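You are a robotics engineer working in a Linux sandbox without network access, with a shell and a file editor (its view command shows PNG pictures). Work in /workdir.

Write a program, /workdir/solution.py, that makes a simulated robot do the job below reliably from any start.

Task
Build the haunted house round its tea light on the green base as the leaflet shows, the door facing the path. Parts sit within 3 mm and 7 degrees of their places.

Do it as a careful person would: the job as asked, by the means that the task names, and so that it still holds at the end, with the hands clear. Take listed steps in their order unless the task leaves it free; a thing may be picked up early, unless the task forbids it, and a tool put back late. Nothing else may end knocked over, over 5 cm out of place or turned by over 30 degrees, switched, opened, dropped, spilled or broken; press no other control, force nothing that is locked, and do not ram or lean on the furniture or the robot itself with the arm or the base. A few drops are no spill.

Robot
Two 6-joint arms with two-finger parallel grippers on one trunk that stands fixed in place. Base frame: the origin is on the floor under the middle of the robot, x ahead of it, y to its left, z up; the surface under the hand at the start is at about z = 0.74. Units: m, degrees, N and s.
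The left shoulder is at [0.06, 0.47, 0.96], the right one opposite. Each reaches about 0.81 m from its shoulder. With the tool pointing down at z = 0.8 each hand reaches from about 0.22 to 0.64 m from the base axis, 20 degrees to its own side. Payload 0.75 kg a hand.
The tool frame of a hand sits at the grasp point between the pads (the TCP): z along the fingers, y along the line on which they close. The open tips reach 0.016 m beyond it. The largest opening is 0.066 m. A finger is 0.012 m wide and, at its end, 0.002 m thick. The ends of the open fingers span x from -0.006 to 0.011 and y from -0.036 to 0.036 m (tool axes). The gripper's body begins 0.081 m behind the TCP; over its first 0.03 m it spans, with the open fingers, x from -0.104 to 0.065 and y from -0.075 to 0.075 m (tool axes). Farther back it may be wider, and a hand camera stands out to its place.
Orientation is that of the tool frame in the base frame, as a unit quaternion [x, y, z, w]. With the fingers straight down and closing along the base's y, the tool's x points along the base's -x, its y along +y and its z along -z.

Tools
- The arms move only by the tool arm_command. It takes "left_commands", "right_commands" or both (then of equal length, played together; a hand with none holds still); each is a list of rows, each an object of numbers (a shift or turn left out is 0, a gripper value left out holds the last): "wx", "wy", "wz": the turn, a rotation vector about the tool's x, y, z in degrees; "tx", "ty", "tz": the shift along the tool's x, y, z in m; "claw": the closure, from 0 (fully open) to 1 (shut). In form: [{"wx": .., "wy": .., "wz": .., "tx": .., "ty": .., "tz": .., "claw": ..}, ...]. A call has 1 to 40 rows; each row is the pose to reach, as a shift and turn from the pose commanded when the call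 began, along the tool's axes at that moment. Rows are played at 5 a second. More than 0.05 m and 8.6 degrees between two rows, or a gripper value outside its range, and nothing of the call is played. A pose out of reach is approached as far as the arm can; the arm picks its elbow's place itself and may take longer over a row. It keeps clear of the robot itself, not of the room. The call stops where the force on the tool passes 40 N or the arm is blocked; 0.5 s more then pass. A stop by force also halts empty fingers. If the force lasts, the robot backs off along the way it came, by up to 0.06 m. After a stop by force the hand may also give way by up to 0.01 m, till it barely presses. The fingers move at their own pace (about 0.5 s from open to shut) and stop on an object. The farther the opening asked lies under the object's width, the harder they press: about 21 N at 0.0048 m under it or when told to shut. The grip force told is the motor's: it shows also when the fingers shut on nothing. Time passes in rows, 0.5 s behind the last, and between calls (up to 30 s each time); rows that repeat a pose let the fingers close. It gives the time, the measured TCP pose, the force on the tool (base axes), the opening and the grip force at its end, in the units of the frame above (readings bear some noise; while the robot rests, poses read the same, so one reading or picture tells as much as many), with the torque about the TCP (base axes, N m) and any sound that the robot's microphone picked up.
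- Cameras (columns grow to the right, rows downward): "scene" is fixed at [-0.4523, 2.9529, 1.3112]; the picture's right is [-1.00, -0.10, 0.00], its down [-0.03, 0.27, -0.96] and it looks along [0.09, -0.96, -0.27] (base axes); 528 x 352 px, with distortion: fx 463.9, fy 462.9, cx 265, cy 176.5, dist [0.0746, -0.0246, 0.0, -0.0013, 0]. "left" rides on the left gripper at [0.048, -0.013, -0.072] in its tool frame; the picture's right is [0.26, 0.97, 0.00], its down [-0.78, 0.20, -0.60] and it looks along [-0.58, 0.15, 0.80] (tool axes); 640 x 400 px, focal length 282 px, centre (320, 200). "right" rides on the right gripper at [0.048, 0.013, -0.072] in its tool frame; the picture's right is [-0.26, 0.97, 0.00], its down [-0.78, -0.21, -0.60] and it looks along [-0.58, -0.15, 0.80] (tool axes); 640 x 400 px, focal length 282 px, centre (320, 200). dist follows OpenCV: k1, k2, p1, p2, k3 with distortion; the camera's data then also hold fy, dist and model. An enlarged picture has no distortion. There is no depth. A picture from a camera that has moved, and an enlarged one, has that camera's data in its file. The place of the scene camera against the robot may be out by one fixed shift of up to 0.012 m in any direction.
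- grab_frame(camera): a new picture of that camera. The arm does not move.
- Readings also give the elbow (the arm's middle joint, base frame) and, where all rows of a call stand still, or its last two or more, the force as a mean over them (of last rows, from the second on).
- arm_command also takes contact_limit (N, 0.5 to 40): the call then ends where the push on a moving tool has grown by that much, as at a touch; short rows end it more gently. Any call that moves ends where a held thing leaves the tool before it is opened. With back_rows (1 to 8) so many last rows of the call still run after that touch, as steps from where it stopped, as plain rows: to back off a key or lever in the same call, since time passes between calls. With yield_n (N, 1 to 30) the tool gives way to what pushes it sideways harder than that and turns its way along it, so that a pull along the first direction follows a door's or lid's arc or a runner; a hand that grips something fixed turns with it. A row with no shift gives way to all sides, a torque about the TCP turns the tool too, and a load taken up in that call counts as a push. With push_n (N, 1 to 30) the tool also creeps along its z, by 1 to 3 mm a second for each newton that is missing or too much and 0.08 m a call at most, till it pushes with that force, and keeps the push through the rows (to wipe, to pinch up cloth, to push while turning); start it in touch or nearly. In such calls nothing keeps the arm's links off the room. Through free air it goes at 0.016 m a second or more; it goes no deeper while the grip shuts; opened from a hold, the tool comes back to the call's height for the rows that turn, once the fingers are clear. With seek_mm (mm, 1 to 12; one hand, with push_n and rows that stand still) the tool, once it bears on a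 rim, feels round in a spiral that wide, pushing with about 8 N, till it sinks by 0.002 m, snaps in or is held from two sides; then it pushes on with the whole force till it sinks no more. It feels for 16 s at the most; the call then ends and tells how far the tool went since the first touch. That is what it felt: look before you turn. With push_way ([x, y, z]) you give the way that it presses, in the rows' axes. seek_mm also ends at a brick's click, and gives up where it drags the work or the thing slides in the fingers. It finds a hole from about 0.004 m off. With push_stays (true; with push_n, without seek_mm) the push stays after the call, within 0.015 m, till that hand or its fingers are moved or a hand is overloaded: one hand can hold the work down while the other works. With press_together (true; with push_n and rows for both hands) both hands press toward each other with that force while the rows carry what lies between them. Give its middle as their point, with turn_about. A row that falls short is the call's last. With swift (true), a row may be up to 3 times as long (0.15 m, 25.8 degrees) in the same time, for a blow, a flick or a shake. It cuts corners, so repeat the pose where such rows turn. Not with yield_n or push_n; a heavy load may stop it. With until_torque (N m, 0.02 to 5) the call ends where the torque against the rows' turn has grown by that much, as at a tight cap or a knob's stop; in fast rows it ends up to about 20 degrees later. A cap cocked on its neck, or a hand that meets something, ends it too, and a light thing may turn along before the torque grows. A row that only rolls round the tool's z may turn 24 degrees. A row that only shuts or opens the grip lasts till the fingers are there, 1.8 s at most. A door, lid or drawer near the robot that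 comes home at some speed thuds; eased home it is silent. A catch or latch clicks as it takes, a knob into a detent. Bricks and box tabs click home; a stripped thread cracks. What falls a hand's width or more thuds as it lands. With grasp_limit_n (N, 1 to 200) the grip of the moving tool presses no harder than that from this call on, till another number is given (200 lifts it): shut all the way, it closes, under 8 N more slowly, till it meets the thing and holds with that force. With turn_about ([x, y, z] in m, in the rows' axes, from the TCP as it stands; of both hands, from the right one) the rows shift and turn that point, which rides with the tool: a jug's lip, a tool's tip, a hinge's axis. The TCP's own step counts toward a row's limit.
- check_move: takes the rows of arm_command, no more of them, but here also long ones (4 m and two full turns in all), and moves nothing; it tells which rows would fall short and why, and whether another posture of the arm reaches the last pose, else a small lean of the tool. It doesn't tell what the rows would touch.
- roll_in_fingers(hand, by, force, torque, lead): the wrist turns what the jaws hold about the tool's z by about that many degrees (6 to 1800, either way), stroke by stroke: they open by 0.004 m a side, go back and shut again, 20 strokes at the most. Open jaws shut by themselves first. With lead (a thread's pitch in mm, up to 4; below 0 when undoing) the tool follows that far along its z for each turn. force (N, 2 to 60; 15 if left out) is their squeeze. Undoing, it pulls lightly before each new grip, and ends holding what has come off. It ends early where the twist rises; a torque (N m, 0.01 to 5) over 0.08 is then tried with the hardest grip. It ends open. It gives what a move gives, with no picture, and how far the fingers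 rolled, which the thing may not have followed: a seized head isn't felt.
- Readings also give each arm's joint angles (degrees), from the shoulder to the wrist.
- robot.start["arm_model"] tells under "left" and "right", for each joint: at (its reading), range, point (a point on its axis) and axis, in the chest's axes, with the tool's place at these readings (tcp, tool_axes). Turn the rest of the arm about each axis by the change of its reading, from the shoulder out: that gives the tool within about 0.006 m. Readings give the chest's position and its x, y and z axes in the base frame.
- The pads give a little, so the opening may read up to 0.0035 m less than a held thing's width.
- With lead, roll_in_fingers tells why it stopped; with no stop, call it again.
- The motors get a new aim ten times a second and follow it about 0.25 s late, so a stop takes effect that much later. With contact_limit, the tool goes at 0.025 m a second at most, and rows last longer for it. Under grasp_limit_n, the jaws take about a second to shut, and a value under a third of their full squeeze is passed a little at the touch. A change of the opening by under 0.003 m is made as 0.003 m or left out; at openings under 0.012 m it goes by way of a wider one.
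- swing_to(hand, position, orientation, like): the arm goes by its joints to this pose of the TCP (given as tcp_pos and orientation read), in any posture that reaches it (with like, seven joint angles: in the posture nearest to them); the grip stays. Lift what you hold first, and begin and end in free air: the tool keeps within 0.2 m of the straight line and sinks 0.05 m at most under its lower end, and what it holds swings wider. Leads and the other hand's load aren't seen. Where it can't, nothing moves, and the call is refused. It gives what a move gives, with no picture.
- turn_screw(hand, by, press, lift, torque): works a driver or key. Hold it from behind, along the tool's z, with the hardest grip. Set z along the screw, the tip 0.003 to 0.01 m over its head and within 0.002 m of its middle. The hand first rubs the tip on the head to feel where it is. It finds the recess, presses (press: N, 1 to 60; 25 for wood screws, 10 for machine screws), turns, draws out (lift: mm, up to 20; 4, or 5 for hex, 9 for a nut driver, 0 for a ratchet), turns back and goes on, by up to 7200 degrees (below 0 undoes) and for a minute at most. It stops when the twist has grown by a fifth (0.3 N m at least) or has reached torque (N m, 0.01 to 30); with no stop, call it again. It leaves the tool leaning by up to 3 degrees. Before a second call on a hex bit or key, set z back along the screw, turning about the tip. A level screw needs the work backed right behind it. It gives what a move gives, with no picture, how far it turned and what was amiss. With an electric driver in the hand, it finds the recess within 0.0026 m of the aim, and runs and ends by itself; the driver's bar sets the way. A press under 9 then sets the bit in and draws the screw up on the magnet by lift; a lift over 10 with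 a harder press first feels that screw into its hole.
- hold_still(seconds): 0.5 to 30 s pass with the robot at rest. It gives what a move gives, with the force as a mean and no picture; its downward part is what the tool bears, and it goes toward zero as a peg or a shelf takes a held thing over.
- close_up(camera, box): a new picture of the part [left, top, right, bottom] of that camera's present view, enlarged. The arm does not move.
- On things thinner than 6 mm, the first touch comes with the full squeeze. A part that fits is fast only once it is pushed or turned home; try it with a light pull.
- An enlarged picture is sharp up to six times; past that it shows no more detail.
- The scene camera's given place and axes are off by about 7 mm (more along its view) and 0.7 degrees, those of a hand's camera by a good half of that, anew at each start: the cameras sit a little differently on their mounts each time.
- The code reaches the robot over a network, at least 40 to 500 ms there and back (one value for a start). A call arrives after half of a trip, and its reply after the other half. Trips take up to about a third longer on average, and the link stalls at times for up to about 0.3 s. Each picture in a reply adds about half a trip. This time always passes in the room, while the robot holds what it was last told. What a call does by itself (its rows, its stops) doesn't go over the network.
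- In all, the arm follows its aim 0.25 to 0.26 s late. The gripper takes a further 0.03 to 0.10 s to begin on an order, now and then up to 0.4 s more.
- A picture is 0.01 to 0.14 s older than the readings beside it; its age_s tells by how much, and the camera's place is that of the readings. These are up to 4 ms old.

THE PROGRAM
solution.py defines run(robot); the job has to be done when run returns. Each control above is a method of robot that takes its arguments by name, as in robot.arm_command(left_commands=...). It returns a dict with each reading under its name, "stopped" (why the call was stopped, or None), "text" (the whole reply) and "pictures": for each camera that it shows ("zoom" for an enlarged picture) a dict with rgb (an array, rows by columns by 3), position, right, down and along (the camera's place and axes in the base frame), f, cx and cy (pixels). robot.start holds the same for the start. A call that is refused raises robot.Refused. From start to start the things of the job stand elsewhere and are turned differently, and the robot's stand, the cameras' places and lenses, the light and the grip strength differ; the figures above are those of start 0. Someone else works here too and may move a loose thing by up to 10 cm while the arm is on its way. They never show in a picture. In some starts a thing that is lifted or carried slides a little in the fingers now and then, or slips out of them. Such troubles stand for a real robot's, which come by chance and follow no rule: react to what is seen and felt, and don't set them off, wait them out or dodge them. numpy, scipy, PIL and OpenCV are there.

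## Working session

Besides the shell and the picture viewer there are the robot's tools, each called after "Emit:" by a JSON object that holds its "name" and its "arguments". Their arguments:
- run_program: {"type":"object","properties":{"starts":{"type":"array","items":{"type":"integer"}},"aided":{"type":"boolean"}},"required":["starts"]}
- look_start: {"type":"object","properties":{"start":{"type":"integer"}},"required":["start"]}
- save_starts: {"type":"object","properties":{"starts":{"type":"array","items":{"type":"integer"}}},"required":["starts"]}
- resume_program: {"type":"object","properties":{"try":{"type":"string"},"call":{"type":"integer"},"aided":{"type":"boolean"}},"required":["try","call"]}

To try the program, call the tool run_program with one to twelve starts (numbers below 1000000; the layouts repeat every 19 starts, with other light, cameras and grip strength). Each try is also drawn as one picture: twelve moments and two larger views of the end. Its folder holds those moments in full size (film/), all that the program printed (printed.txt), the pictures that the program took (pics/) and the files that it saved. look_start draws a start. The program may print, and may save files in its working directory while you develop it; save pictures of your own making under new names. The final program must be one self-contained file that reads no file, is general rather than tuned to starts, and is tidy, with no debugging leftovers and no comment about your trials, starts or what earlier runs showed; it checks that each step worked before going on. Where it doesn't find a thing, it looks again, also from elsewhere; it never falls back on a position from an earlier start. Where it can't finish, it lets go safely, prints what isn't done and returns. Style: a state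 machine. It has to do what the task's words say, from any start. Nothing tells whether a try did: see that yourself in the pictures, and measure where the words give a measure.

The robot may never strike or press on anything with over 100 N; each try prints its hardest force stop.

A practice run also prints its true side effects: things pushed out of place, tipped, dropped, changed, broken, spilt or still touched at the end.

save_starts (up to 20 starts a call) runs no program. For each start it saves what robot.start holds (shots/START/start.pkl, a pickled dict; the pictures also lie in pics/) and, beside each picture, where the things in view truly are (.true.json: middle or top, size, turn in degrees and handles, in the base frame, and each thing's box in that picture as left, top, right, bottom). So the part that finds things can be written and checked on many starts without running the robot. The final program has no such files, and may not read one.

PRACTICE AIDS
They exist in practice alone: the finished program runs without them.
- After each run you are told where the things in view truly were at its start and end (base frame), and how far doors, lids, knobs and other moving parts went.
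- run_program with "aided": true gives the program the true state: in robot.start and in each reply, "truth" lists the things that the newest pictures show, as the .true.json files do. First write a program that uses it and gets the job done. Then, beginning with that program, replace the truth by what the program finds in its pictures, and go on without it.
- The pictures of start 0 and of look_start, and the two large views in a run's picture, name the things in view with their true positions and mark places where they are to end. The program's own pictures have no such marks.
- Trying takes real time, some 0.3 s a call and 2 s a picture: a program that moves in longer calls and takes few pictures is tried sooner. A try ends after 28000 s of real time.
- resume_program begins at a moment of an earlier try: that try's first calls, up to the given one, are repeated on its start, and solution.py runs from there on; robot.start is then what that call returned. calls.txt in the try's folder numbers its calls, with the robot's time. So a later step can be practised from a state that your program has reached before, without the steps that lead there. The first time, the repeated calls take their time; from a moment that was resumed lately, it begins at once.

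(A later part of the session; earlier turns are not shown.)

```bash
cd /workdir; cat src/i_scout.py src/a_geo.py src/b_shape.py
```

```text
from h_plan import *
#---
# ---------------------------------------------------------------- finding things

class Scout:
    """Finds the things and keeps the room's knowledge of them true."""

    SURE = 5.5                                  # the worth of a fit that needs no closer look

    def __init__(self, room, planner):
        self.room, self.planner = room, planner
        self.refuted = []

    def look(self, arm, points=None, border=0.0):
        return arm.picture(points, border).among([self.room.other(arm), self.room.deck])

    def fit(self, things, pictures, covs, doubt):
        """Fits these things together, each with what it bears."""
        room, fits = self.room, []
        for thing, cov in zip(things, covs):
            others = room.solids(room.stack(thing, things))
            fits.append(Fit([picture.among(others) for picture in pictures], room.whole(thing, things)[0], thing.pose, cov))
        return fit_edges(fits, doubt)

    def refit(self, thing, picture):
        """Corrects the pose of a thing that stands about where it is thought to; tells if it does."""
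        fit, = self.fit([thing], [picture], [level_spread(thing.pose, 4, 4, 0.7, 0.4)], 3 * MM)
        if not fit.good:
            poses = shift(thing.pose[:3, 3]) @ frame(rz(np.radians(np.arange(-45, 46, 7.5))) @ thing.pose[:3, :3])
            fit = find(fit.pictures[0], fit.shape, self.room.whole(thing)[1], poses, 0.02, (10, 10, 0.7, 0.4))
        if fit.good:
            thing.put(fit.pose)
        return fit.good

    # ---- lost things

    def match(self, picture, thing, at, rests, window, doubts=(30, 10, 1, 0.5)):
        """The best fit of a thing that lies near this point in one of these ways."""
        kind, (shape, colours) = thing.kind, self.room.whole(thing)
        yaws = np.radians(np.arange(-120, -59, 10) if kind is LEAFLET else np.arange(0, 360, 12))
        poses = [frame(rz(yaw), at) @ rest for rest in rests
                 for yaw in yaws[:len(yaws) if lean_of(rest) > DEG else len(yaws) // len(kind.turns) + 1]]
        return find(picture, shape, colours, poses, window, doubts)

    def refutals(self, thing, pose):
        """The eye points from which the thing has been looked for there in vain."""
        return [eye for kind, at, eye in self.refuted if kind is thing.kind and norm(at - apply(pose, kind.shape.middle)) < 0.03]

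    def candidates(self, thing, pictures):
        """Fits of a lost thing in wide pictures; the best, and the nearest to where it was, come first."""
        room, (shape, colours), found = self.room, self.room.whole(thing), []
        views, places = [picture.among(room.solids()) for picture in pictures], room.places()
        solids = [other for other in room.solids() if other.kind not in PLATES or other.kind.colours[0] in colours]
        fits = [self.match(view, thing, at, thing.kind.rests, 0.5 * shape.radius)
                for picture, view in zip(pictures, views) for at in picture.among(solids).hints(shape, colours, places)]

        def rank(fit):
            return (0 if thing.place is None else 10 * norm((fit.pose - thing.pose)[:2, 3])) - fit.worth

        for fit in sorted(fits, key=rank):
            new = all(norm(apply(other.pose, shape.middle) - apply(fit.pose, shape.middle)) > 0.015 for other in found)
            if len(found) < 5 and new and len(self.refutals(thing, fit.pose)) < 2:
                views.sort(key=lambda view: view is not fit.pictures[0])
                found += fit_edges([Fit(list(views), shape, fit.pose, level_spread(fit.pose, 5, 5, 1, 0.5))], 3 * MM)
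        return sorted(found, key=rank)

    def close_look(self, points, without, used=()):
        """An enlarged picture of these points by the arm that is best placed for it."""
        options = [(*self.planner.lookout(arm, points, (0.22, 0.32, 0.42), without, None, used), arm)
                   for arm in self.room.arms if not arm.load]
        _, posture, arm = max(options, key=lambda option: option[0])
        if posture is not None:
            self.planner.go(arm, posture)
        return self.look(arm, points, 0.025)

    def confirm(self, thing, pose):
        """Looks closely whether a lost thing lies near this pose, and how."""
        room, kind, (shape, colours) = self.room, thing.kind, self.room.whole(thing)
        middle, used = apply(pose, kind.shape.middle), self.refutals(thing, pose)
        points, ground = Thing(kind, pose).points(), np.r_[middle[:2], apply(pose, shape.corners)[:, 2].min()]
        views = [self.close_look(points, [], used).among(room.solids())]
        fits = [self.match(views[0], thing, ground, [rest], 0.03) for rest in kind.rests]
        fit = max(fits, key=lambda fit: fit.worth + 0.3 * (fit is fits[0]))
        if fit.share < 0.8 and max(fit.tint(colours) for fit in fits) > 0.3:
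            views.append(self.close_look(points, [], used + [views[0].eye]).among(room.solids()))
            lying = [fit_edges([Fit(views, shape, fit.pose, level_spread(fit.pose, 5, 5, 1, 0.5))], 3 * MM)[0] for fit in fits]
            leaning = tumble(views, shape, colours, pose) if len(kind.rests) > 1 else []
            leaning = [fit for fit in leaning if apply(fit.pose, shape.corners)[:, 2].min() > TABLE - 3 * MM]
            fit = max(lying + leaning, key=lambda fit: fit.worth + 0.4 * (fit in lying) - 9 * (fit.tint(colours) < 0.4))
        if fit.good and fit.worth > 1.5 and fit.tint(colours) >= 0.4:
            thing.put(fit.pose)
        else:
            self.refuted.append((kind, middle, views[0].eye))

    def try_seats(self, thing):
        """Looks whether a lost part sits in an empty seat near which it was last, or lies on that."""
        room, last = self.room, thing.pose
        for seat in room.empty(room.slots) + sum(room.steps_left()[:1], []):
            near = norm((seat.pose - last)[:2, 3]) < 0.025
            if thing.lost and near and seat.kind is thing.kind and not seat.support.root.lost:
                thing.settle(seat)
                (seen, _, sits), = self.gauge([thing], [self.close_look(thing.points(), [thing])])
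                if not (seen and sits):
                    thing.lose()
                    self.confirm(thing, raised(seat.pose, min(seat.entry, 10 * MM)))

    def seek(self, thing, pictures):
        """Looks for a lost thing in these pictures, and then closely at what resembles it."""
        for fit in self.candidates(thing, pictures)[:2]:
            if thing.lost and fit.worth > self.SURE:
                thing.put(fit.pose)
            elif thing.lost and fit.worth > -2 and fit.tint(self.room.whole(thing)[1]) > 0.3:
                self.confirm(thing, fit.pose)

    def sweep(self, near):
        """Yields wide pictures from ever new places: first round this point, then all over the table."""
        arms, used = [arm for arm in self.room.arms if not arm.load], []
        yield [self.look(arm) for arm in arms]
        for point in [near] * 2 + list(level(grid((0.35, 0.58), (0, -0.3, 0.3)), TABLE)) + [near] * 2:
            patch, pictures = level(circle(0.07, *point[:2], 12), TABLE + 0.016), []
            for arm in arms:
                merit, posture = self.planner.lookout(arm, patch, (0.22, 0.3, 0.4), used=used)
                if merit > 0:
                    self.planner.go(arm, posture)
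                    pictures.append(self.look(arm))
                    used = used[-5:] + [pictures[-1].eye]
            yield pictures

    # ---- calibration

    def study(self, calibration, picture):
        """Adds the base as this picture shows it to the calibration; tells whether it agrees."""
        base = self.room.base
        poses = base.pose @ frame(rz(np.radians([0, -4, 4, -8, 8])))
        fit = find(picture, BASE.shape, BASE.colours, poses, 0.04, (20, 4, 20, 4))
        agrees = fit.share > 0.78 and fit.count > 100 and calibration.add(picture, fit)
        if agrees:
            base.put(calibration.base)
        return agrees

    def calibrate(self, calibration, arm):
        """Views the base from the postures that tell the most about the arm's errors."""
        room, used, wanted = self.room, [], 5
        while wanted and len(used) < 9:
            corners = apply(room.base.pose, BASE.shape.corners)
            postures = arm.chain.lookouts(corners.mean(0), (0.27, 0.33, 0.4, 0.48), (40, 52, 64, 78))
            postures = [q for q in postures[room.clearance(arm, postures) > 0.05]
                        if not DECK.shape.hides(arm.view(q).eye, corners, 5 * MM).any()]
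            posture = max(postures, key=lambda q: calibration.worth(arm.side, q) - 0.5 * np.abs(q - arm.q).max()
                          - 9 * any(np.abs(q - other).max() < 25 * DEG for other in used))
            used.append(posture)
            self.planner.go(arm, posture)
            wanted -= self.study(calibration, self.look(arm, corners, 0.03))
        self.planner.go(arm, aside(arm))
        return wanted == 0

    # ---- parts in the hand and in the house

    def sight(self, move):
        """Measures the held part and its seat's support together; tells whether each was seen."""
        arm, thing, support = move.arm, move.thing, move.seat.support
        things = [thing] + [support] * bool(support)
        points = np.vstack([each.points() for each in things])
        pictures = [self.look(arm), self.look(self.room.other(arm), points, 0.012)]
        pad = adjoint(inv(thing.place) @ shift(PAD))
        covs = [pad @ spread((3, 1, 3), (2, 5, 2)) @ pad.T] + [level_spread(each.pose, 3, 2, 0.7, 0.4) for each in things[1:]]
        fits = self.fit(things, pictures, covs, 2.5 * MM)
        if fits[0].share < 0.75:
            thing.put(self.slid(fits[0], arm.pose @ shift(PAD), covs[0]).pose, arm)
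        if support and not fits[1].good:
            self.refit(support.root, pictures[1])
        if min(fit.share for fit in fits) < 0.75:
            fits = self.fit(things, pictures, covs, 2 * MM)
        for each, fit in zip(things, fits):
            if fit.good:
                each.correct(fit.pose)
        return fits[0].good, fits[-1].good or not support

    def slid(self, fit, pad, cov):
        """The best fit of a held part that may have slid and turned between the pads."""
        best = fit
        for x, z, turn in grid((0, -4 * MM, 4 * MM), (0, 4 * MM, 9 * MM), np.radians([0, -9, 9, -20, 20])):
            pose = pad @ frame(ry(turn), (x, 0, z)) @ inv(pad) @ fit.expected
            if best.share < 0.8:
                best = max(best, *fit_edges([Fit(fit.pictures, fit.shape, pose, cov)], 3 * MM), key=lambda fit: fit.worth)
        return best

    def gauge(self, parts, pictures):
        """For each of these seated parts: whether it is seen, its pose, and whether it sits well."""
        supports = list(dict.fromkeys(part.parent for part in parts))
        for support in supports:
            fit, = self.fit([support], pictures, [level_spread(support.pose, 3, 2, 0.7, 0.4)], 4 * MM)
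            if fit.good:
                support.correct(fit.pose)
            else:
                self.refit(support.root, pictures[-1])
        things = list(dict.fromkeys(supports + parts))
        covs = [spread(3, 3) if thing in parts else level_spread(thing.pose, 3, 2, 0.7, 0.4) for thing in things]
        fits = dict(zip(things, self.fit(things, pictures, covs, 2.5 * MM)))
        found = []
        for part in parts:
            fit, below = fits[part], fits[part.parent]
            middle = shift(part.shape.middle)
            off = untwist(inv((below if below.good else part.parent).pose @ part.seat.spot @ middle) @ fit.pose @ middle)
            found.append((fit.good, fit.pose, norm(off[:3]) < 2.5 * MM and norm(off[3:]) < 6 * DEG))
        return found

    def verify(self, part, pictures):
        """Whether a part sits well, by these pictures and more if need be; if not, notes what has become of it."""
        points = np.r_[part.points(), part.parent.points()]
        for more in (2, 1, 0):
            (seen, pose, sits), = self.gauge([part], pictures)
            if seen and sits:
                return True
            if more:
                pictures = pictures + [self.close_look(points, [part], [picture.eye for picture in pictures])]
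        if seen:
            part.put(pose)
        else:
            part.lose()
        return False
"""Builds the haunted house on its green base with two arms and their hand cameras.

Things are found by fitting their edges in the pictures. The arms calibrate themselves on the
base, slide it to where both reach it, and then set in one part after another, in the order
of the leaflet. Lengths are in metres and angles in radians, but shapes are drawn in mm.
"""
import contextlib
import copy
import functools
import itertools

import cv2
import numpy as np
from numpy.lib.stride_tricks import sliding_window_view
from scipy.linalg import block_diag
from scipy.sparse import csr_matrix
from scipy.sparse.csgraph import dijkstra
from scipy.spatial import ConvexHull, Delaunay, cKDTree
from scipy.spatial.distance import cdist
from scipy.spatial.transform import Rotation

MM = 0.001
DEG = np.pi / 180
TABLE = 0.74
UP = np.array([0.0, 0.0, 1.0])


# ---------------------------------------------------------------- frames

def rotation(axis, angle):
    R = np.zeros(np.shape(angle) + (3, 3))
    i, j = (axis + 1) % 3, (axis + 2) % 3
    R[..., axis, axis] = 1
    R[..., i, i] = R[..., j, j] = np.cos(angle)
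    R[..., j, i], R[..., i, j] = np.sin(angle), -np.sin(angle)
    return R


def rx(angle):
    return rotation(0, angle)


def ry(angle):
    return rotation(1, angle)


def rz(angle):
    return rotation(2, angle)


def frame(R, p=(0, 0, 0)):
    T = np.zeros(np.broadcast_shapes(np.shape(R)[:-2], np.shape(p)[:-1]) + (4, 4))
    T[..., :3, :3], T[..., :3, 3], T[..., 3, 3] = R, p, 1
    return T


def shift(p):
    return frame(np.eye(3), p)


def raised(T, height):
    return shift(np.multiply.outer(height, UP)) @ T


def inv(T):
    R = np.swapaxes(T[..., :3, :3], -1, -2)
    return frame(R, -(R @ T[..., :3, 3:])[..., 0])


def apply(T, points):
    """The points as the frame T carries them; many frames give as many sets of points."""
    origin = T[:3, 3] if T.ndim == 2 else T[..., None, :3, 3]
    return np.asarray(points) @ np.swapaxes(T[..., :3, :3], -1, -2) + origin


def twist(v):
    """The frame that is shifted by v[:3] and turned by the rotation vector v[3:]."""
    return frame(Rotation.from_rotvec(v[..., 3:]).as_matrix(), v[..., :3])


def untwist(T):
    return np.concatenate([T[..., :3, 3], Rotation.from_matrix(T[..., :3, :3]).as_rotvec()], -1)


def adjoint(T):
    """Turns a twist in T's own frame into one in the frame that T is given in."""
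    R = T[:3, :3]
    return np.block([[R, np.cross(T[:3, 3], R.T).T], [np.zeros((3, 3)), R]])


def norm(v):
    return np.linalg.norm(v, axis=-1)


def unit(v):
    v = np.asarray(v, float)
    return v / np.maximum(norm(v), 1e-12)[..., None]


def yaw_of(T):
    return np.arctan2(T[..., 1, 0], T[..., 0, 0])


def lean_of(T):
    return np.arccos(np.clip(T[..., 2, 2], -1, 1))


def wrap(angle):
    return (angle + np.pi) % (2 * np.pi) - np.pi


def levelled(T):
    """The frame set flat on the table."""
    return frame(rz(yaw_of(T)), np.r_[T[:2, 3], TABLE])


def grid(*axes):
    """All combinations of these values, one a row."""
    return np.stack(np.meshgrid(*axes, indexing='ij'), -1).reshape(-1, len(axes))


def spread(shifts, turns):
    """The covariance of a pose from its deviations along and about x, y, z in mm and degrees."""
    return np.diag(np.square(np.r_[np.ones(3) * shifts * MM, np.ones(3) * turns * DEG]))


def level_spread(pose, along, about, up=0.5, lean=0.2):
    """Such a covariance, in the pose's own frame, for deviations on the table."""
    R = adjoint(frame(pose[:3, :3].T))
    return R @ spread((along, along, up), (lean, lean, about)) @ R.T
from a_geo import *
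#---
# ---------------------------------------------------------------- shapes

def rect(w, d, x=0.0, y=0.0, r=0.0, n=5):
    """The outline of a rectangle about (x, y), with corners of n points rounded by r."""
    out = []
    for k, (sx, sy) in enumerate([(1, 1), (-1, 1), (-1, -1), (1, -1)]):
        for a in (k + np.linspace(0, 1, n if r else 1)) * np.pi / 2:
            out.append([x + sx * (w / 2 - r) + r * np.cos(a), y + sy * (d / 2 - r) + r * np.sin(a)])
    return np.array(out)


def circle(r, x=0.0, y=0.0, n=32):
    a = np.arange(n) * 2 * np.pi / n
    return np.c_[x + r * np.cos(a), y + r * np.sin(a)]


def arch(w, bottom, top, x=0.0):
    bow = circle(w / 2, x, top - w / 2, 20)[:11]
    return np.vstack([[x + w / 2, bottom], bow, [x - w / 2, bottom]])


def mirrored(half):
    """An outline from its right half, listed from the bottom up."""
    half = np.array(half, float)
    return np.vstack([half, half[half[:, 0] > 0][::-1] * [-1, 1]])


def level(outline, z):
    return np.c_[outline, np.full(len(outline), float(z))]


def upright(outline, y):
    return np.c_[outline[:, 0], np.full(len(outline), float(y)), outline[:, 1]]


def area_normal(ring):
    return unit(np.cross(ring, np.roll(ring, -1, 0)).sum(0))


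class Shape:
    """A body as edges to find in pictures and as convex lumps that hide and collide."""

    def __init__(self):
        self.edges = np.zeros((0, 4, 3))        # two ends and the normals of the two faces
        self.marked = np.zeros(0, bool)         # shows even where it is no outline
        self.lumps = []                         # corners of each
        self.planes, self.starts = np.zeros((0, 4)), []

    def add_edges(self, a, b, n1, n2, marked=None):
        rows = np.stack(np.broadcast_arrays(a * MM, b * MM, n1, n2), 1)
        if marked is None:
            marked = (rows[:, 2] * rows[:, 3]).sum(1) < np.cos(35 * DEG)
        self.edges = np.concatenate([self.edges, rows])
        self.marked = np.r_[self.marked, np.broadcast_to(marked, len(rows))]

    def add_lumps(self, lumps, planes, starts):
        self.starts += [len(self.planes) + k for k in starts]
        self.planes = np.vstack([self.planes, planes])
        self.lumps += lumps
        self.corners = np.vstack(self.lumps)
        self.low, self.high = self.corners.min(0), self.corners.max(0)
        self.middle = (self.low + self.high) / 2
        self.radius = norm(self.corners - self.middle).max()
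        return self

    def lump(self, *rings):
        points = np.vstack(rings) * MM
        hull = ConvexHull(points)
        box = np.r_[np.c_[np.eye(3), -points.max(0)], np.c_[-np.eye(3), points.min(0)]]
        planes = np.unique(np.r_[hull.equations, box].round(6), axis=0)
        return self.add_lumps([points[hull.vertices]], planes, [0])

    def loft(self, *rings, ends=(True, True), marked=None, convex=True):
        """The body through these outlines, which follow each other along their normal."""
        rings = np.array(rings)
        if area_normal(rings[0]) @ (rings[-1].mean(0) - rings[0].mean(0)) < 0:
            rings = rings[:, ::-1]
        ahead = np.roll(rings, -1, 1)
        sides = unit(np.cross(ahead[:-1] - rings[1:], ahead[1:] - rings[:-1]))
        faces = [-area_normal(rings[0])] + list(sides) + [area_normal(rings[-1])]
        for k in range(len(rings)):
            if (k > 0 or ends[0]) and (k < len(rings) - 1 or ends[1]):
                self.add_edges(rings[k], ahead[k], faces[k], faces[k + 1], marked)
        for k, side in enumerate(sides):
            self.add_edges(rings[k], rings[k + 1], side, np.roll(side, 1, 0), marked)
        return self.lump(*rings) if convex else self

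    def cutout(self, outline, thickness):
        """A flat figure that stands in the x-z plane."""
        front, back = upright(outline, -thickness / 2), upright(outline, thickness / 2)
        self.loft(front, back, convex=False)
        for corners in Delaunay(outline).simplices:
            middle = tuple(outline[corners].mean(0))
            if cv2.pointPolygonTest(outline.astype(np.float32), middle, True) > 0.05:
                self.lump(front[corners], back[corners])
        return self

    def mark(self, ring, normal=UP, closed=True):
        """An outline on a face: paint, or the rim of a socket."""
        a, b = (ring, np.roll(ring, -1, 0)) if closed else (ring[:-1], ring[1:])
        self.add_edges(a, b, normal, normal, True)
        return self

    def mark_faces(self, outline, y, turn=0.0, closed=True):
        """The same outline on the front and on the back."""
        for k in (-1, 1):
            self.mark(upright(outline, k * y) @ rz(turn).T, k * rz(turn)[:, 1], closed)
        return self

    def join(self, other, pose):
        """Takes in another shape that stands at this pose."""
        edges = other.edges @ pose[:3, :3].T
        edges[:, :2] += pose[:3, 3]
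        self.edges, self.marked = np.r_[self.edges, edges], np.r_[self.marked, other.marked]
        return self.add_lumps([apply(pose, c) for c in other.lumps], other.planes @ inv(pose), other.starts)

    def clearance(self, points, enough=0.06):
        """About how far these points lie outside the body, exactly only up to `enough`."""
        gap = np.maximum(self.low - points, points - self.high).max(-1)
        near = gap < enough
        if near.any():
            each = points[near] @ self.planes[:, :3].T + self.planes[:, 3]
            gap[near] = np.maximum.reduceat(each, self.starts, 1).min(1)
        return gap

    def hides(self, eye, points, margin):
        """Which points lie behind the body, grown by margin, as seen from eye."""
        rays = points - eye
        nearest = np.clip(rays @ (self.middle - eye) / (rays * rays).sum(1), 0, 1)
        hidden = norm(eye + nearest[:, None] * rays - self.middle) < self.radius + 2 * abs(margin)
        if hidden.any():
            rate = rays[hidden] @ self.planes[:, :3].T
            rate[np.abs(rate) < 1e-12] = 1e-12
            t = (margin - self.planes[:, :3] @ eye - self.planes[:, 3]) / rate
            enter = np.maximum.reduceat(np.where(rate < 0, t, 0.0), self.starts, 1)
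            leave = np.minimum.reduceat(np.where(rate > 0, t, 1.0), self.starts, 1)
            hidden[hidden] = (np.maximum(enter, 0) < np.minimum(leave, 1)).any(1)
        return hidden

    def filling(self, step):
        """Points of a grid of about that step which lie in the body."""
        counts = np.ceil((self.high - self.low) / step).astype(int)
        points = grid(*[np.linspace(a, b, 2 * n + 1)[1::2] for a, b, n in zip(self.low, self.high, counts)])
        return points[self.clearance(points) < 0]
```

```bash
cd /workdir; cat src/e_vis.py; cat src/build.sh; cat tools/dry.py tools/fallen.py tools/ins.py; ls runs | tail -30
```

```text
from d_kit import *
#---
# ---------------------------------------------------------------- pictures

# Hue (degrees), saturation and brightness of each colour, taking the table for white.
COLOURS = {'green': ((75, 130), (0.33, 1), (0.15, 9)), 'purple': ((240, 305), (0.24, 1), (0.1, 9)),
           'red': ((-15, 10), (0.33, 1), (0.2, 9)), 'brown': ((8, 35), (0.28, 1), (0.1, 0.7)),
           'orange': ((12, 60), (0.3, 1), (0.4, 9)), 'dark': ((-40, 320), (0, 0.5), (0, 0.45)),
           'grey': ((-40, 320), (0, 0.2), (0.3, 0.8)), 'cream': ((-40, 320), (0, 0.3), (1.1, 9)),
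           'table': ((-40, 320), (0, 0.17), (0.62, 1.25))}
WORKTOP = np.array([[0.2, -0.56], [0.78, 0.56]])


class View:
    """What a hand camera sees from one pose of its tool."""

    def __init__(self, tool, mount, fingers):
        self.f, self.centre, self.size = FOCAL, np.array([319.5, 199.5]), np.array([640, 400])
        self.fingers, self.blockers = fingers, []
        self.put(tool, mount)

    def put(self, tool, mount):
        self.tool, self.camera = tool, tool @ mount
        self.eye, self.inward = self.camera[:3, 3], inv(self.camera)

    def among(self, bodies):
        """The same view with these bodies in the way, too."""
        view = copy.copy(self)
        view.blockers = self.blockers + [(body.shape, body.pose) for body in bodies]
        return view

    def project(self, points):
        P = apply(self.inward, points)
        return P[..., :2] / np.maximum(P[..., 2:], 1e-3) * self.f + self.centre

    def onto(self, uv, height=TABLE):
        """Where the rays through these pixels come down to a height, or else end far off."""
        xy = (np.asarray(uv, float) - self.centre) / self.f
        rays = xy @ self.camera[:3, :2].T + self.camera[:3, 2]
        return self.eye + rays / np.maximum(rays[..., 2:] / (height - self.eye[2]), 0.5)

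    def scale(self, point):
        """Pixels to the metre at this point."""
        return self.f / np.maximum(apply(self.inward, point)[..., 2], 0.02)

    def sees(self, points):
        uv = self.project(points)
        seen = ((uv >= 3) & (uv <= self.size - 4)).all(-1) & (apply(self.inward, points)[:, 2] > 0.02)
        for shape, pose in [(self.fingers, self.tool)] + self.blockers:
            if seen.any():
                back = inv(pose)
                margin = MM if shape is self.fingers else 0.2 * MM
                seen[seen] = ~shape.hides(apply(back, self.eye), apply(back, points[seen]), margin)
        return seen

    def edge_points(self, shape, pose, spacing=6.0):
        """Points on the shape's visible edges (own frame), their normals in the picture,
        and whether they lie on its outline, where the normal points outward."""
        eye = apply(inv(pose), self.eye)
        a, b, n1, n2 = shape.edges.transpose(1, 0, 2)
        sight = unit(eye - (a + b) / 2)
        f1, f2 = (n1 * sight).sum(1), (n2 * sight).sum(1)
        outline = (f1 > 0) != (f2 > 0)
        shown = outline | (shape.marked & (np.minimum(f1, f2) > 0.1))
        run = self.project(apply(pose, b)) - self.project(apply(pose, a))
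        due = np.where(shown & (norm(run) > 0.7), np.minimum(norm(run), 1500) / spacing, 0)
        count = np.diff(np.r_[0, np.cumsum(due)].round()).astype(int)
        k = np.repeat(np.arange(len(a)), count)
        s = (np.arange(len(k)) - np.repeat(np.cumsum(count) - count, count) + 0.5) / count[k]
        points = a[k] + s[:, None] * (b - a)[k]
        seen = self.sees(apply(pose, points))
        seen[seen] = ~shape.hides(eye, points[seen], -0.3 * MM)
        k, points = k[seen], points[seen]
        normals = unit(run)[k][:, ::-1] * [1, -1]
        outward = self.project(apply(pose, points + 1e-4 * (n1 + n2)[k])) - self.project(apply(pose, points))
        normals[(outward * normals).sum(1) < 0] *= -1
        return points, normals, outline[k]

    def rates(self, pose, points, normals):
        """How fast these edge points move along their normals as the pose is twisted."""
        seen = self.inward @ pose
        P = apply(seen, points)
        grad = np.c_[normals, -(P[:, :2] * normals).sum(1) / P[:, 2]] * (self.f / P[:, 2:]) @ seen[:3, :3]
        return np.c_[grad, np.cross(points, grad)]

    def jitter(self, pose):
        """The covariance that the doubt about the camera's own pose lends to a pose seen by it."""
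        lever = adjoint(inv(pose) @ self.camera)
        return lever @ spread(0.2, 0.05) @ lever.T


class Picture(View):
    def __init__(self, data, side, q, tool, mount, fingers, white):
        super().__init__(tool, mount, fingers)
        self.side, self.q = side, q
        self.rgb = np.ascontiguousarray(np.asarray(data['rgb'])[..., :3])
        self.f, self.centre = float(data['f']), np.array([data['cx'], data['cy']], float) - 0.5
        self.size = np.array(self.rgb.shape[1::-1])
        self.smooth = cv2.GaussianBlur(self.rgb.astype(np.float32), (0, 0), 0.8)
        self.white = self.table_colour(white)
        self.hsv = cv2.cvtColor(cv2.GaussianBlur(self.smooth, (0, 0), 0.8) / self.white, cv2.COLOR_RGB2HSV)
        self.hsv[self.hsv[..., 0] > 320, 0] -= 360
        self.hsv[..., 2] /= self.shade()

    def pixels(self, step):
        return np.stack(np.meshgrid(*[np.arange(step // 2, n, step) for n in self.size]), -1)

    def colour_at(self, uv):
        return cv2.remap(self.smooth, uv.astype(np.float32), None, cv2.INTER_LINEAR, borderMode=cv2.BORDER_REPLICATE)

    def table_colour(self, earlier):
        uv = self.pixels(8)
        at = self.onto(uv)[..., :2]
        colours = self.colour_at(uv)[((at > WORKTOP[0]) & (at < WORKTOP[1])).all(-1)]
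        ratios = colours / earlier
        pale = colours[(ratios.min(1) > 0.7 * ratios.max(1)) & (ratios.max(1) > 0.55)]
        return np.median(pale[pale.sum(1) >= np.median(pale.sum(1))], 0) if len(pale) > 200 else earlier

    def shade(self):
        """How bright the table is round each pixel."""
        bright = self.hsv[4::8, 4::8, 2]
        pale = np.float32((self.hsv[4::8, 4::8, 1] < 0.17) & (bright > 0.55))
        weight, total = (cv2.GaussianBlur(image, (0, 0), self.f / 80) + 0.02 for image in (pale, pale * bright))
        return cv2.resize(total / weight, tuple(self.size))

    def mask(self, colours):
        return np.any([cv2.inRange(self.hsv, *np.array(COLOURS[name], float).T) for name in colours], 0)

    def shows(self, colours, uv):
        """Which of these pixels have one of the colours."""
        u, v = np.clip(uv.round().astype(int), 0, self.size - 1).T
        return self.mask(colours)[v, u]

    def hints(self, shape, colours, places):
        """The few among these places on the table where such a thing may stand, the likeliest first."""
        uv = self.pixels(4)
        free = self.sees(self.onto(uv).reshape(-1, 3)).reshape(uv.shape[:2]).astype(np.uint8)
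        free = cv2.resize(cv2.erode(free, np.ones((3, 3))), tuple(self.size), interpolation=cv2.INTER_NEAREST)
        sums = np.dstack([cv2.integral(free), cv2.integral(free * self.mask(colours))])
        middles = places + UP * shape.middle[2]
        at, half = self.project(middles), 0.6 * shape.radius * self.scale(middles)[:, None]

        def box(half):
            (a, b), (c, d) = np.clip([at - half, at + half], 0, self.size).round().astype(int).transpose(0, 2, 1)
            return sums[d, c] - sums[d, a] - sums[b, c] + sums[b, a]

        inner, ring = box(half), box(1.9 * half) - box(1.2 * half)
        score = inner[:, 1] / (inner[:, 0] + 1) - 1.5 * ring[:, 1] / (ring[:, 0] + 1)
        score[inner[:, 0] < 2.4 * half[:, 0] ** 2] = 0
        found = []
        while score.max() > 0.1 and len(found) < 3:
            found.append(places[score.argmax()])
            score[norm(places - found[-1]) < shape.radius] = 0
        return found

    def steps(self, uv, normals, reach):
        """The strongest steps of colour across each point: offsets (px) and strengths."""
        t = np.arange(-reach - 2, reach + 3.0)
        line = uv[:, None] + t[:, None] * normals[:, None]
        colour = sum(self.colour_at(line + k * normals[:, None, ::-1] * [1, -1]) for k in (-1.5, 0, 1.5)) / 3
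        g = norm(colour[:, 2:] - colour[:, :-2]) / 2
        left, mid, right = g[:, :-2], g[:, 1:-1], g[:, 2:]
        peak = np.where((mid > left) & (mid >= right) & (mid > 1.5), mid, 0)
        offset = t[2:-2] + 0.5 * (left - right) / np.minimum(left - 2 * mid + right, -1e-6)
        best = np.argsort(-peak, 1)[:, :4]
        return np.take_along_axis(offset, best, 1), np.take_along_axis(peak, best, 1)


class Trace:
    """A shape's edge points in one picture, each with the steps of colour near it."""

    def __init__(self, picture, shape, pose, reach):
        self.picture = picture
        self.spacing = np.clip(shape.radius * picture.scale(apply(pose, shape.middle)) / 12, 2, 6)
        self.points, self.normals, _ = picture.edge_points(shape, pose, self.spacing)
        if len(self.points):
            self.uv = picture.project(apply(pose, self.points))
            self.offsets, strengths = picture.steps(self.uv, self.normals, reach)
            self.trust = strengths / (strengths + 5) * np.sqrt(strengths / np.maximum(strengths[:, :1], 1e-6))

    def misfit(self, pose, scale):
        """How far each point lies from its likeliest step (px), and how much that counts."""
        moved = ((self.picture.project(apply(pose, self.points)) - self.uv) * self.normals).sum(1)
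        errors = moved[:, None] - self.offsets
        weights = self.trust * np.clip(1 - (errors / scale) ** 2, 0, 1) ** 2
        return errors[np.arange(len(errors)), weights.argmax(1)], weights.max(1)


class Fit:
    """A shape's pose in some pictures; it is expected near a pose that is good to `cov`."""

    def __init__(self, pictures, shape, pose, cov, expected=None):
        self.pictures, self.shape, self.pose, self.cov = pictures, shape, pose, cov
        self.expected, self.prior = pose if expected is None else expected, np.linalg.inv(cov)
        self.count = self.met = 0               # edge points looked for, and found

    @property
    def share(self):
        return self.met / (self.count + 4)

    @property
    def good(self):
        return self.share > 0.62 and self.count > 30

    @property
    def worth(self):
        return (self.met / (self.count + 4) - 0.55) * np.sqrt(self.count)

    def tint(self, colours):
        """How much of the shape's rim has these colours in the first picture."""
        picture = self.pictures[0]
        points, normals, outline = picture.edge_points(self.shape, self.pose, 3)
        inside = picture.project(apply(self.pose, points)) - 2.5 * normals
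        return picture.shows(colours, inside[outline]).sum() / (outline.sum() + 1)


def fit_edges(fits, doubt):
    """Moves the shapes, which may be off by `doubt`, till their edges lie on those of the
    pictures. All cameras but the first may give a little."""
    cameras = [picture.camera for picture in fits[0].pictures]
    drifts = np.zeros((len(cameras), 6))
    prior = block_diag(*[fit.prior for fit in fits], *[np.linalg.inv(spread(1, 0.15) * (1 if k else 1e-6))
                                                       for k in range(len(cameras))])
    first = int(np.clip(doubt * fits[0].pictures[0].scale(fits[0].pose[:3, 3]), 4, 24))

    def seen(i, k):
        return cameras[k] @ twist(drifts[k]) @ inv(cameras[k]) @ fits[i].pose

    for reach in sorted({first, (first + 4) // 2, (first + 12) // 4, 4, 3}, reverse=True):
        traces = [(i, k, Trace(picture, fit.shape, seen(i, k), reach))
                  for i, fit in enumerate(fits) for k, picture in enumerate(fit.pictures)]
        for scale in np.array([1.3, 1.0, 0.75, 0.55, 0.5]) * reach:
            H = prior.copy()
            g = prior @ np.r_[[untwist(inv(fit.expected) @ fit.pose) for fit in fits], drifts].ravel()
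            tally = np.zeros((len(fits), 2), int)
            for i, k, trace in traces:
                if len(trace.points):
                    pose = seen(i, k)
                    e, w = trace.misfit(pose, scale)
                    J = trace.picture.rates(pose, trace.points, trace.normals)
                    J = np.c_[J, J @ adjoint(inv(pose) @ cameras[k])]
                    weighted = J.T * w * trace.spacing / 1.5 / scale ** 2
                    used = np.r_[6 * i + np.arange(6), 6 * (len(fits) + k) + np.arange(6)]
                    H[np.ix_(used, used)] += weighted @ J
                    g[used] += weighted @ e
                    tally[i] += len(e), ((w > 0.08) & (np.abs(e) < 1.2)).sum()
            cov = np.linalg.inv(H)
            steps = -(cov @ g).reshape(-1, 6)
            drifts += steps[len(fits):]
            for i, fit in enumerate(fits):
                fit.pose, fit.cov = fit.pose @ twist(steps[i]), cov[6 * i:6 * i + 6, 6 * i:6 * i + 6]
                fit.count, fit.met = tally[i]
    return fits


def search(picture, shape, colours, poses, window, fineness=32):
    """Slides the shape on the level by up to `window` from each of these poses, which lie
    together, to where it suits the picture best. Returns the scores and the poses."""
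    scores, poses = np.full(len(poses), -1.0), np.array(poses)
    middle = apply(poses[0], shape.middle)
    scale = picture.scale(middle)
    cell = max(1.0, shape.radius * scale / fineness)
    n = int(np.ceil(window * scale / cell))
    half = int(1.6 * shape.radius * scale / cell) + 5
    corner = picture.project(middle) - (half + n) * cell
    if not np.all(np.abs(corner) < 3000):
        return scores, poses
    warp = np.c_[np.eye(2), -corner] / cell
    size = (2 * (half + n) + 1,) * 2
    small, tint = (cv2.warpAffine(cv2.GaussianBlur(image, (0, 0), 0.45 * cell), warp, size,
                                  borderMode=cv2.BORDER_REPLICATE)
                   for image in (picture.smooth, picture.mask(colours).astype(np.float32)))
    gy, gx = np.gradient(small, axis=(0, 1))
    across = np.array([norm(gx * np.cos(a) + gy * np.sin(a)) for a in np.arange(8) * np.pi / 8], np.float32)
    most = across.max(0) + 1e-6
    answers = [cv2.blur(cv2.dilate(a, np.ones((3, 3))), (3, 3)) for a in (across / most) ** 8 * most ** 2 / (most ** 2 + 25)]
    windows = sliding_window_view(np.array(answers + [tint]), (2 * n + 1,) * 2, (1, 2))

    def mean(layer, at):
        u, v = np.clip(at.round().astype(int) - n, 0, 2 * half).T
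        return windows[layer, v, u].sum(0) / (len(at) + 6)

    for k, pose in enumerate(poses):
        points, normals, outline = picture.edge_points(shape, pose, min(fineness / 12, 2.5) * cell)
        at = (picture.project(apply(pose, points)) - corner) / cell
        way = np.round(np.arctan2(normals[:, 1], normals[:, 0]) * 8 / np.pi).astype(int) % 8
        score = mean(way, at) + 0.4 * mean(8, (at - 1.5 * normals)[outline]) - 0.2 * mean(8, (at + 2 * normals)[outline])
        v, u = np.unravel_index(score.argmax(), score.shape)
        here = apply(pose, shape.middle)
        scores[k] = score.max()
        pose[:3, 3] += picture.onto(picture.project(here) + (np.array([u, v]) - n) * cell, here[2]) - here
    return scores, poses


def find(picture, shape, colours, poses, window, doubts):
    """The best fit that a search from these poses leads to; `doubts` as for level_spread."""
    scores, poses = search(picture, shape, colours, poses, window)
    return max((fit_edges([Fit([picture], shape, pose, level_spread(pose, *doubts))], shape.radius / 10)[0]
                for pose in poses[np.argsort(-scores)[:4]]), key=lambda fit: fit.worth)


def search_both(pictures, shape, colours, poses, window, fineness):
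    """The poses, each put where the searches in two pictures agree, the best first."""
    scores, found = zip(*[search(picture, shape, colours, poses, window, fineness) for picture in pictures])
    middles = apply(np.array(found), shape.middle[None])[..., 0, :]
    rays = unit(middles - [[picture.eye] for picture in pictures])
    across = np.eye(3) * 1.001 - rays[..., None] * rays[..., None, :]
    meeting = np.linalg.solve(across.sum(0), (across @ middles[..., None]).sum(0))[..., 0]
    apart = norm(np.cross(rays, meeting - middles)).sum(0) / shape.radius
    return (shift(meeting - middles[0]) @ found[0])[np.argsort(apart - np.sum(scores, 0))]


def tumble(pictures, shape, colours, near):
    """Fits, in two pictures, of a shape that lies near this pose at whatever slant."""
    chance, middle, fits = np.random.default_rng(0), shift(shape.middle), []

    def turned(pose, quaternions):
        return np.r_[[pose], pose @ middle @ frame(Rotation.from_quat(quaternions).as_matrix()) @ inv(middle)]

    def jostled(pose, turn, count):
        return turned(pose, np.c_[chance.normal(0, turn * DEG / 2, (count, 3)), np.ones(count)])

    for poses, tries in ((jostled(near, 15, 80), 3), (turned(near, chance.normal(size=(700, 4))), 8)):
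        for pose in search_both(pictures, shape, colours, poses, 0.03, 12)[:tries]:
            for fineness, turn in ((16, 10), (24, 5), (32, 2.5)):
                pose = search_both(pictures, shape, colours, jostled(pose, turn, 24), shape.radius / 4, fineness)[0]
            fits += fit_edges([Fit(pictures, shape, pose, spread(5, 8))], shape.radius / 10)
    flipped = turned(max(fits, key=lambda fit: fit.worth).pose, np.eye(4)[:3])[1:]
    return fits + [fit_edges([Fit(pictures, shape, pose, spread(5, 8))], shape.radius / 10)[0] for pose in flipped]
#!/bin/bash
# build.sh [dev]  -> ../solution.py
cd /workdir/src; (cat a_geo.py; for f in b_shape.py c_body.py d_kit.py e_vis.py f_arm.py g_room.py h_plan.py i_scout.py j_build.py ${1:+z_record.py}; do echo; echo; sed '0,/^#---/d' $f; done) > ../solution.py
"""the whole state machine on a true room with a perfect arm and no vision: tests ways"""
from sim import *
import j_build as J, f_arm
from j_build import *
def dry(n):
    room=room_of(n)
    class R: start=pickle.load(open(f'/workdir/shots/{n}/start.pkl','rb')); Refused=KeyError
    b=Builder(R); b.room=room; b.planner=Planner(room); b.scout=Scout(room,b.planner); b.calibration.views=[1]; st=dict(calls=0,noway=0,rot=0,mingap=1)
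    def travel(s,route,pace=.04,opening=None):
        st['calls']+=1; st['rot']+=np.abs(np.diff(np.r_[[s.q],route],axis=0)).max(1).sum(); s.q=np.array(route[-1])
        P,r=s.chain.body(s.q,s.balls()); st['mingap']=min(st['mingap'],room.gaps(P,r,[room.other(s)],False))
    def grip(s,o): s.width=o or b.move.width; s.opening=s.width
    def to(s,tip,goal,*a): s.q=s.chain.joints(shift(goal-apply(s.pose,tip))@s.pose); return 0
    Arm.travel,Arm.grip,Arm.home_in,Arm.lower,Arm.relax=travel,grip,to,to,lambda s:0
    Scout.look=lambda *a:None; Scout.refit=lambda *a:True; Scout.gauge=lambda s,parts,p:[(1,0,1)]*len(parts)
    def sight(s,m):
        P=np.r_[m.thing.points()]; st.setdefault('seen',[]).append(room.other(m.arm).view().among(room.solids([m.thing])+[m.arm]).sees(P).mean()); return 1,1
    Scout.sight=sight
    Builder.inspect=lambda s:s.park
    way=Planner.way
    def w(s,a,g):
        o=way(s,a,g); st['noway']+=not o; return o
    b.planner.way=lambda a,g:w(b.planner,a,g)
    low=b.planner.low_route; st['low']=[]
    def lw(a,s,g):
        t=time.time(); r=low(a,s,g); z=apply(a.chain.tool(np.array([s]+(r or [g])))@a.load.place,a.load.shape.corners)[...,2].min(1)-TABLE
        st['low'].append(f"{a.load.kind.name[:4]}:{'' if r else 'NO '}{z.mean()*1000:.0f}/{z.max()*1000:.0f}/{time.time()-t:.1f}s"); return r
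    b.planner.low_route=lw
    if os.environ.get('V'):
        ap=b.approach
        def approach():
            m=b.move; print(f' {time.time()-t0:.0f}s',m.thing.kind.name,m.arm.side,'%.2f'%m.cost,'w%.0f'%(m.width*1000),'tilt %.0f>%.0f'%(tilt(m.pick),tilt(m.seat.pose@m.grip)),m.thing.pose[:3,3]*1000,'l%.0f'%(lean_of(m.thing.pose)/DEG),'->',m.seat.pose[:3,3]*1000,'l%.0f'%(lean_of(m.seat.pose)/DEG),flush=True); return ap()
        b.approach=approach
    b.survey=b.choose; t0=time.time(); b.run()
    print(n,'calls',st['calls'],'noway',st['noway'],'rot %.0f'%(st['rot']/DEG),'mingap %.0f'%(st['mingap']*1000),'seen',np.array(st.get('seen',[])).round(1),'%.0fs'%(time.time()-t0),' '.join(st['low']),'site',room.base.pose[:2,3]*1000,flush=True)
for n in map(int,sys.argv[1:]): dry(n)
"""planning only: a part of each kind lies in a random rest near the site; can it be brought home?"""
from sim import *
import j_build as J
from j_build import *
def scenarios(n):
    room=room_of(n); rng=np.random.default_rng(n)
    class R: start=pickle.load(open(f'/workdir/shots/{n}/start.pkl','rb')); Refused=KeyError
    def travel(s,route,pace=.04,opening=None): s.q=np.array(route[-1])
    def grip(s,o): s.width=o or b.move.width; s.opening=s.width
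    def to(s,tip,goal,*a): s.q=s.chain.joints(shift(goal-apply(s.pose,tip))@s.pose); return 0
    Arm.travel,Arm.grip,Arm.home_in,Arm.lower,Arm.relax=travel,grip,to,to,lambda s:0
    Scout.look=lambda *a:None; Scout.refit=lambda *a:True; Scout.gauge=lambda s,parts,p:[(1,0,1)]*len(parts); Scout.sight=lambda s,m:(1,1)
    pl=Planner(room)
    for m in pl.arrangement(): do(m)
    while room.steps_left():
        seats=room.steps_left()[0]; m=pl.next_move(seats); thing=m.thing if m else room.spare(seats[0].kind)[0]; seat=m.seat if m else seats[0]
        if len(seats)==1 or thing.kind in (TREE,STONE):
            with room.supposing():
                k=thing.kind; a,c=thing.pose[:3,3].copy(),seat.pose[:3,3]; r=0 if rng.random()<.15 and k in(LIGHT,STOREY,ROOF) else rng.integers(1,len(k.rests))
                if k is POST or k in (BAT,TREE,STONE): r=rng.choice([i for i,x in enumerate(k.rests) if x[2,3]<.05 and apply(x,k.shape.corners)[:,2].max()<.02])
                thing.lose(); P=room.places()
                for _ in range(300):
                    at=a+(c-a)*rng.random()+rng.normal(0,.04,3); at=P[norm(P[:,:2]-at[:2]).argmin()]
                    T=frame(rz(rng.random()*6.3),at)@k.rests[r]
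                    if room.gaps(apply(raised(T,2*MM),k.balls[:,:3]),0*k.balls[:,3],room.solids())>1*MM and at[0]>.23: break
                thing.put(T); b=Builder(R); b.room=room; b.planner=Planner(room); b.scout=Scout(room,b.planner); b.calibration.views=[1]; b.chores=[]; log=[]; t0=time.time()
                for x in room.arms: x.q=aside(x); x.load=None; x.opening=WIDEST
                ap=b.approach
                def approach():
                    m=b.move; log.append(f"{m.thing.kind.name[:4]} {m.arm.side[0]}{m.cost:.1f} w{m.width*1000:.0f} {tilt(m.pick):.0f}>{tilt(m.seat.pose@m.grip):.0f} l{lean_of(m.seat.pose)/DEG:.0f}{'s' if m.seat.support else ''}"); return ap()
                b.approach=approach; ch=b.choose; left=len(sum(room.steps_left(),[]))
                b.choose=lambda: None if thing not in room.spare(k) else ch()
                b.report=lambda:None; b.setback=lambda reason,st,sb=b.setback:(log.append(str(reason)[-18:]),sb(reason,st))[1]; J.print=lambda *a:None
                b.survey=b.choose; b.run()
                print(n,'OK  ' if thing not in room.spare(k) else 'FAIL',k.name,'l%.0f'%(lean_of(T)/DEG),(at*1000).round(),'%.0fs'%(time.time()-t0),' | '.join(log[:7]),flush=True)
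            for x in room.arms: x.load=None; x.opening=WIDEST
        thing.settle(seat)
for n in map(int,sys.argv[1:]): scenarios(n)
import sys,re,glob,numpy as np
ok=bad=0; N=[]
for d in sorted(glob.glob(f'/workdir/runs/{sys.argv[1]}_*')):
    T=open(d+'/trace.txt').read().split('\n'); what=''
    for i,l in enumerate(T):
        if '== approach' in l: what=re.sub(r'.*cpu=\d+ ','',l).split(' at ')[0]
        if ' lower ' in l:
            N.append(int(re.search(r' n(\d+)',l)[1]))
            if 'did not go in' in T[i+1]:
                bad+=1; f=[x for x in T[max(i-4,0):i] if ' fit ' in x][-2:]
                if len(sys.argv)>2: print(d[-2:],l[:5],what,'|',' '.join(re.sub(r'.*: ','',x) for x in f),'\n     ',re.sub(r'.*lower ','',l)[:14],' '.join(re.findall(r'\[[^]]*\][-\d.]+',l)[-8:]))
            else: ok+=1
print('ok',ok,'bad',bad,'calls',np.mean(N),np.percentile(N,[50,90,100]))
020_start25
021_start3
021_start9
022_start9
023_start3
023_start9
024_start38
024_start39
024_start40
024_start41
024_start42
024_start43
024_start44
024_start45
024_start46
024_start47
024_start48
024_start49
025_start57
025_start58
025_start59
025_start60
025_start61
025_start62
025_start63
025_start64
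025_start65
025_start66
025_start67
025_start68
```

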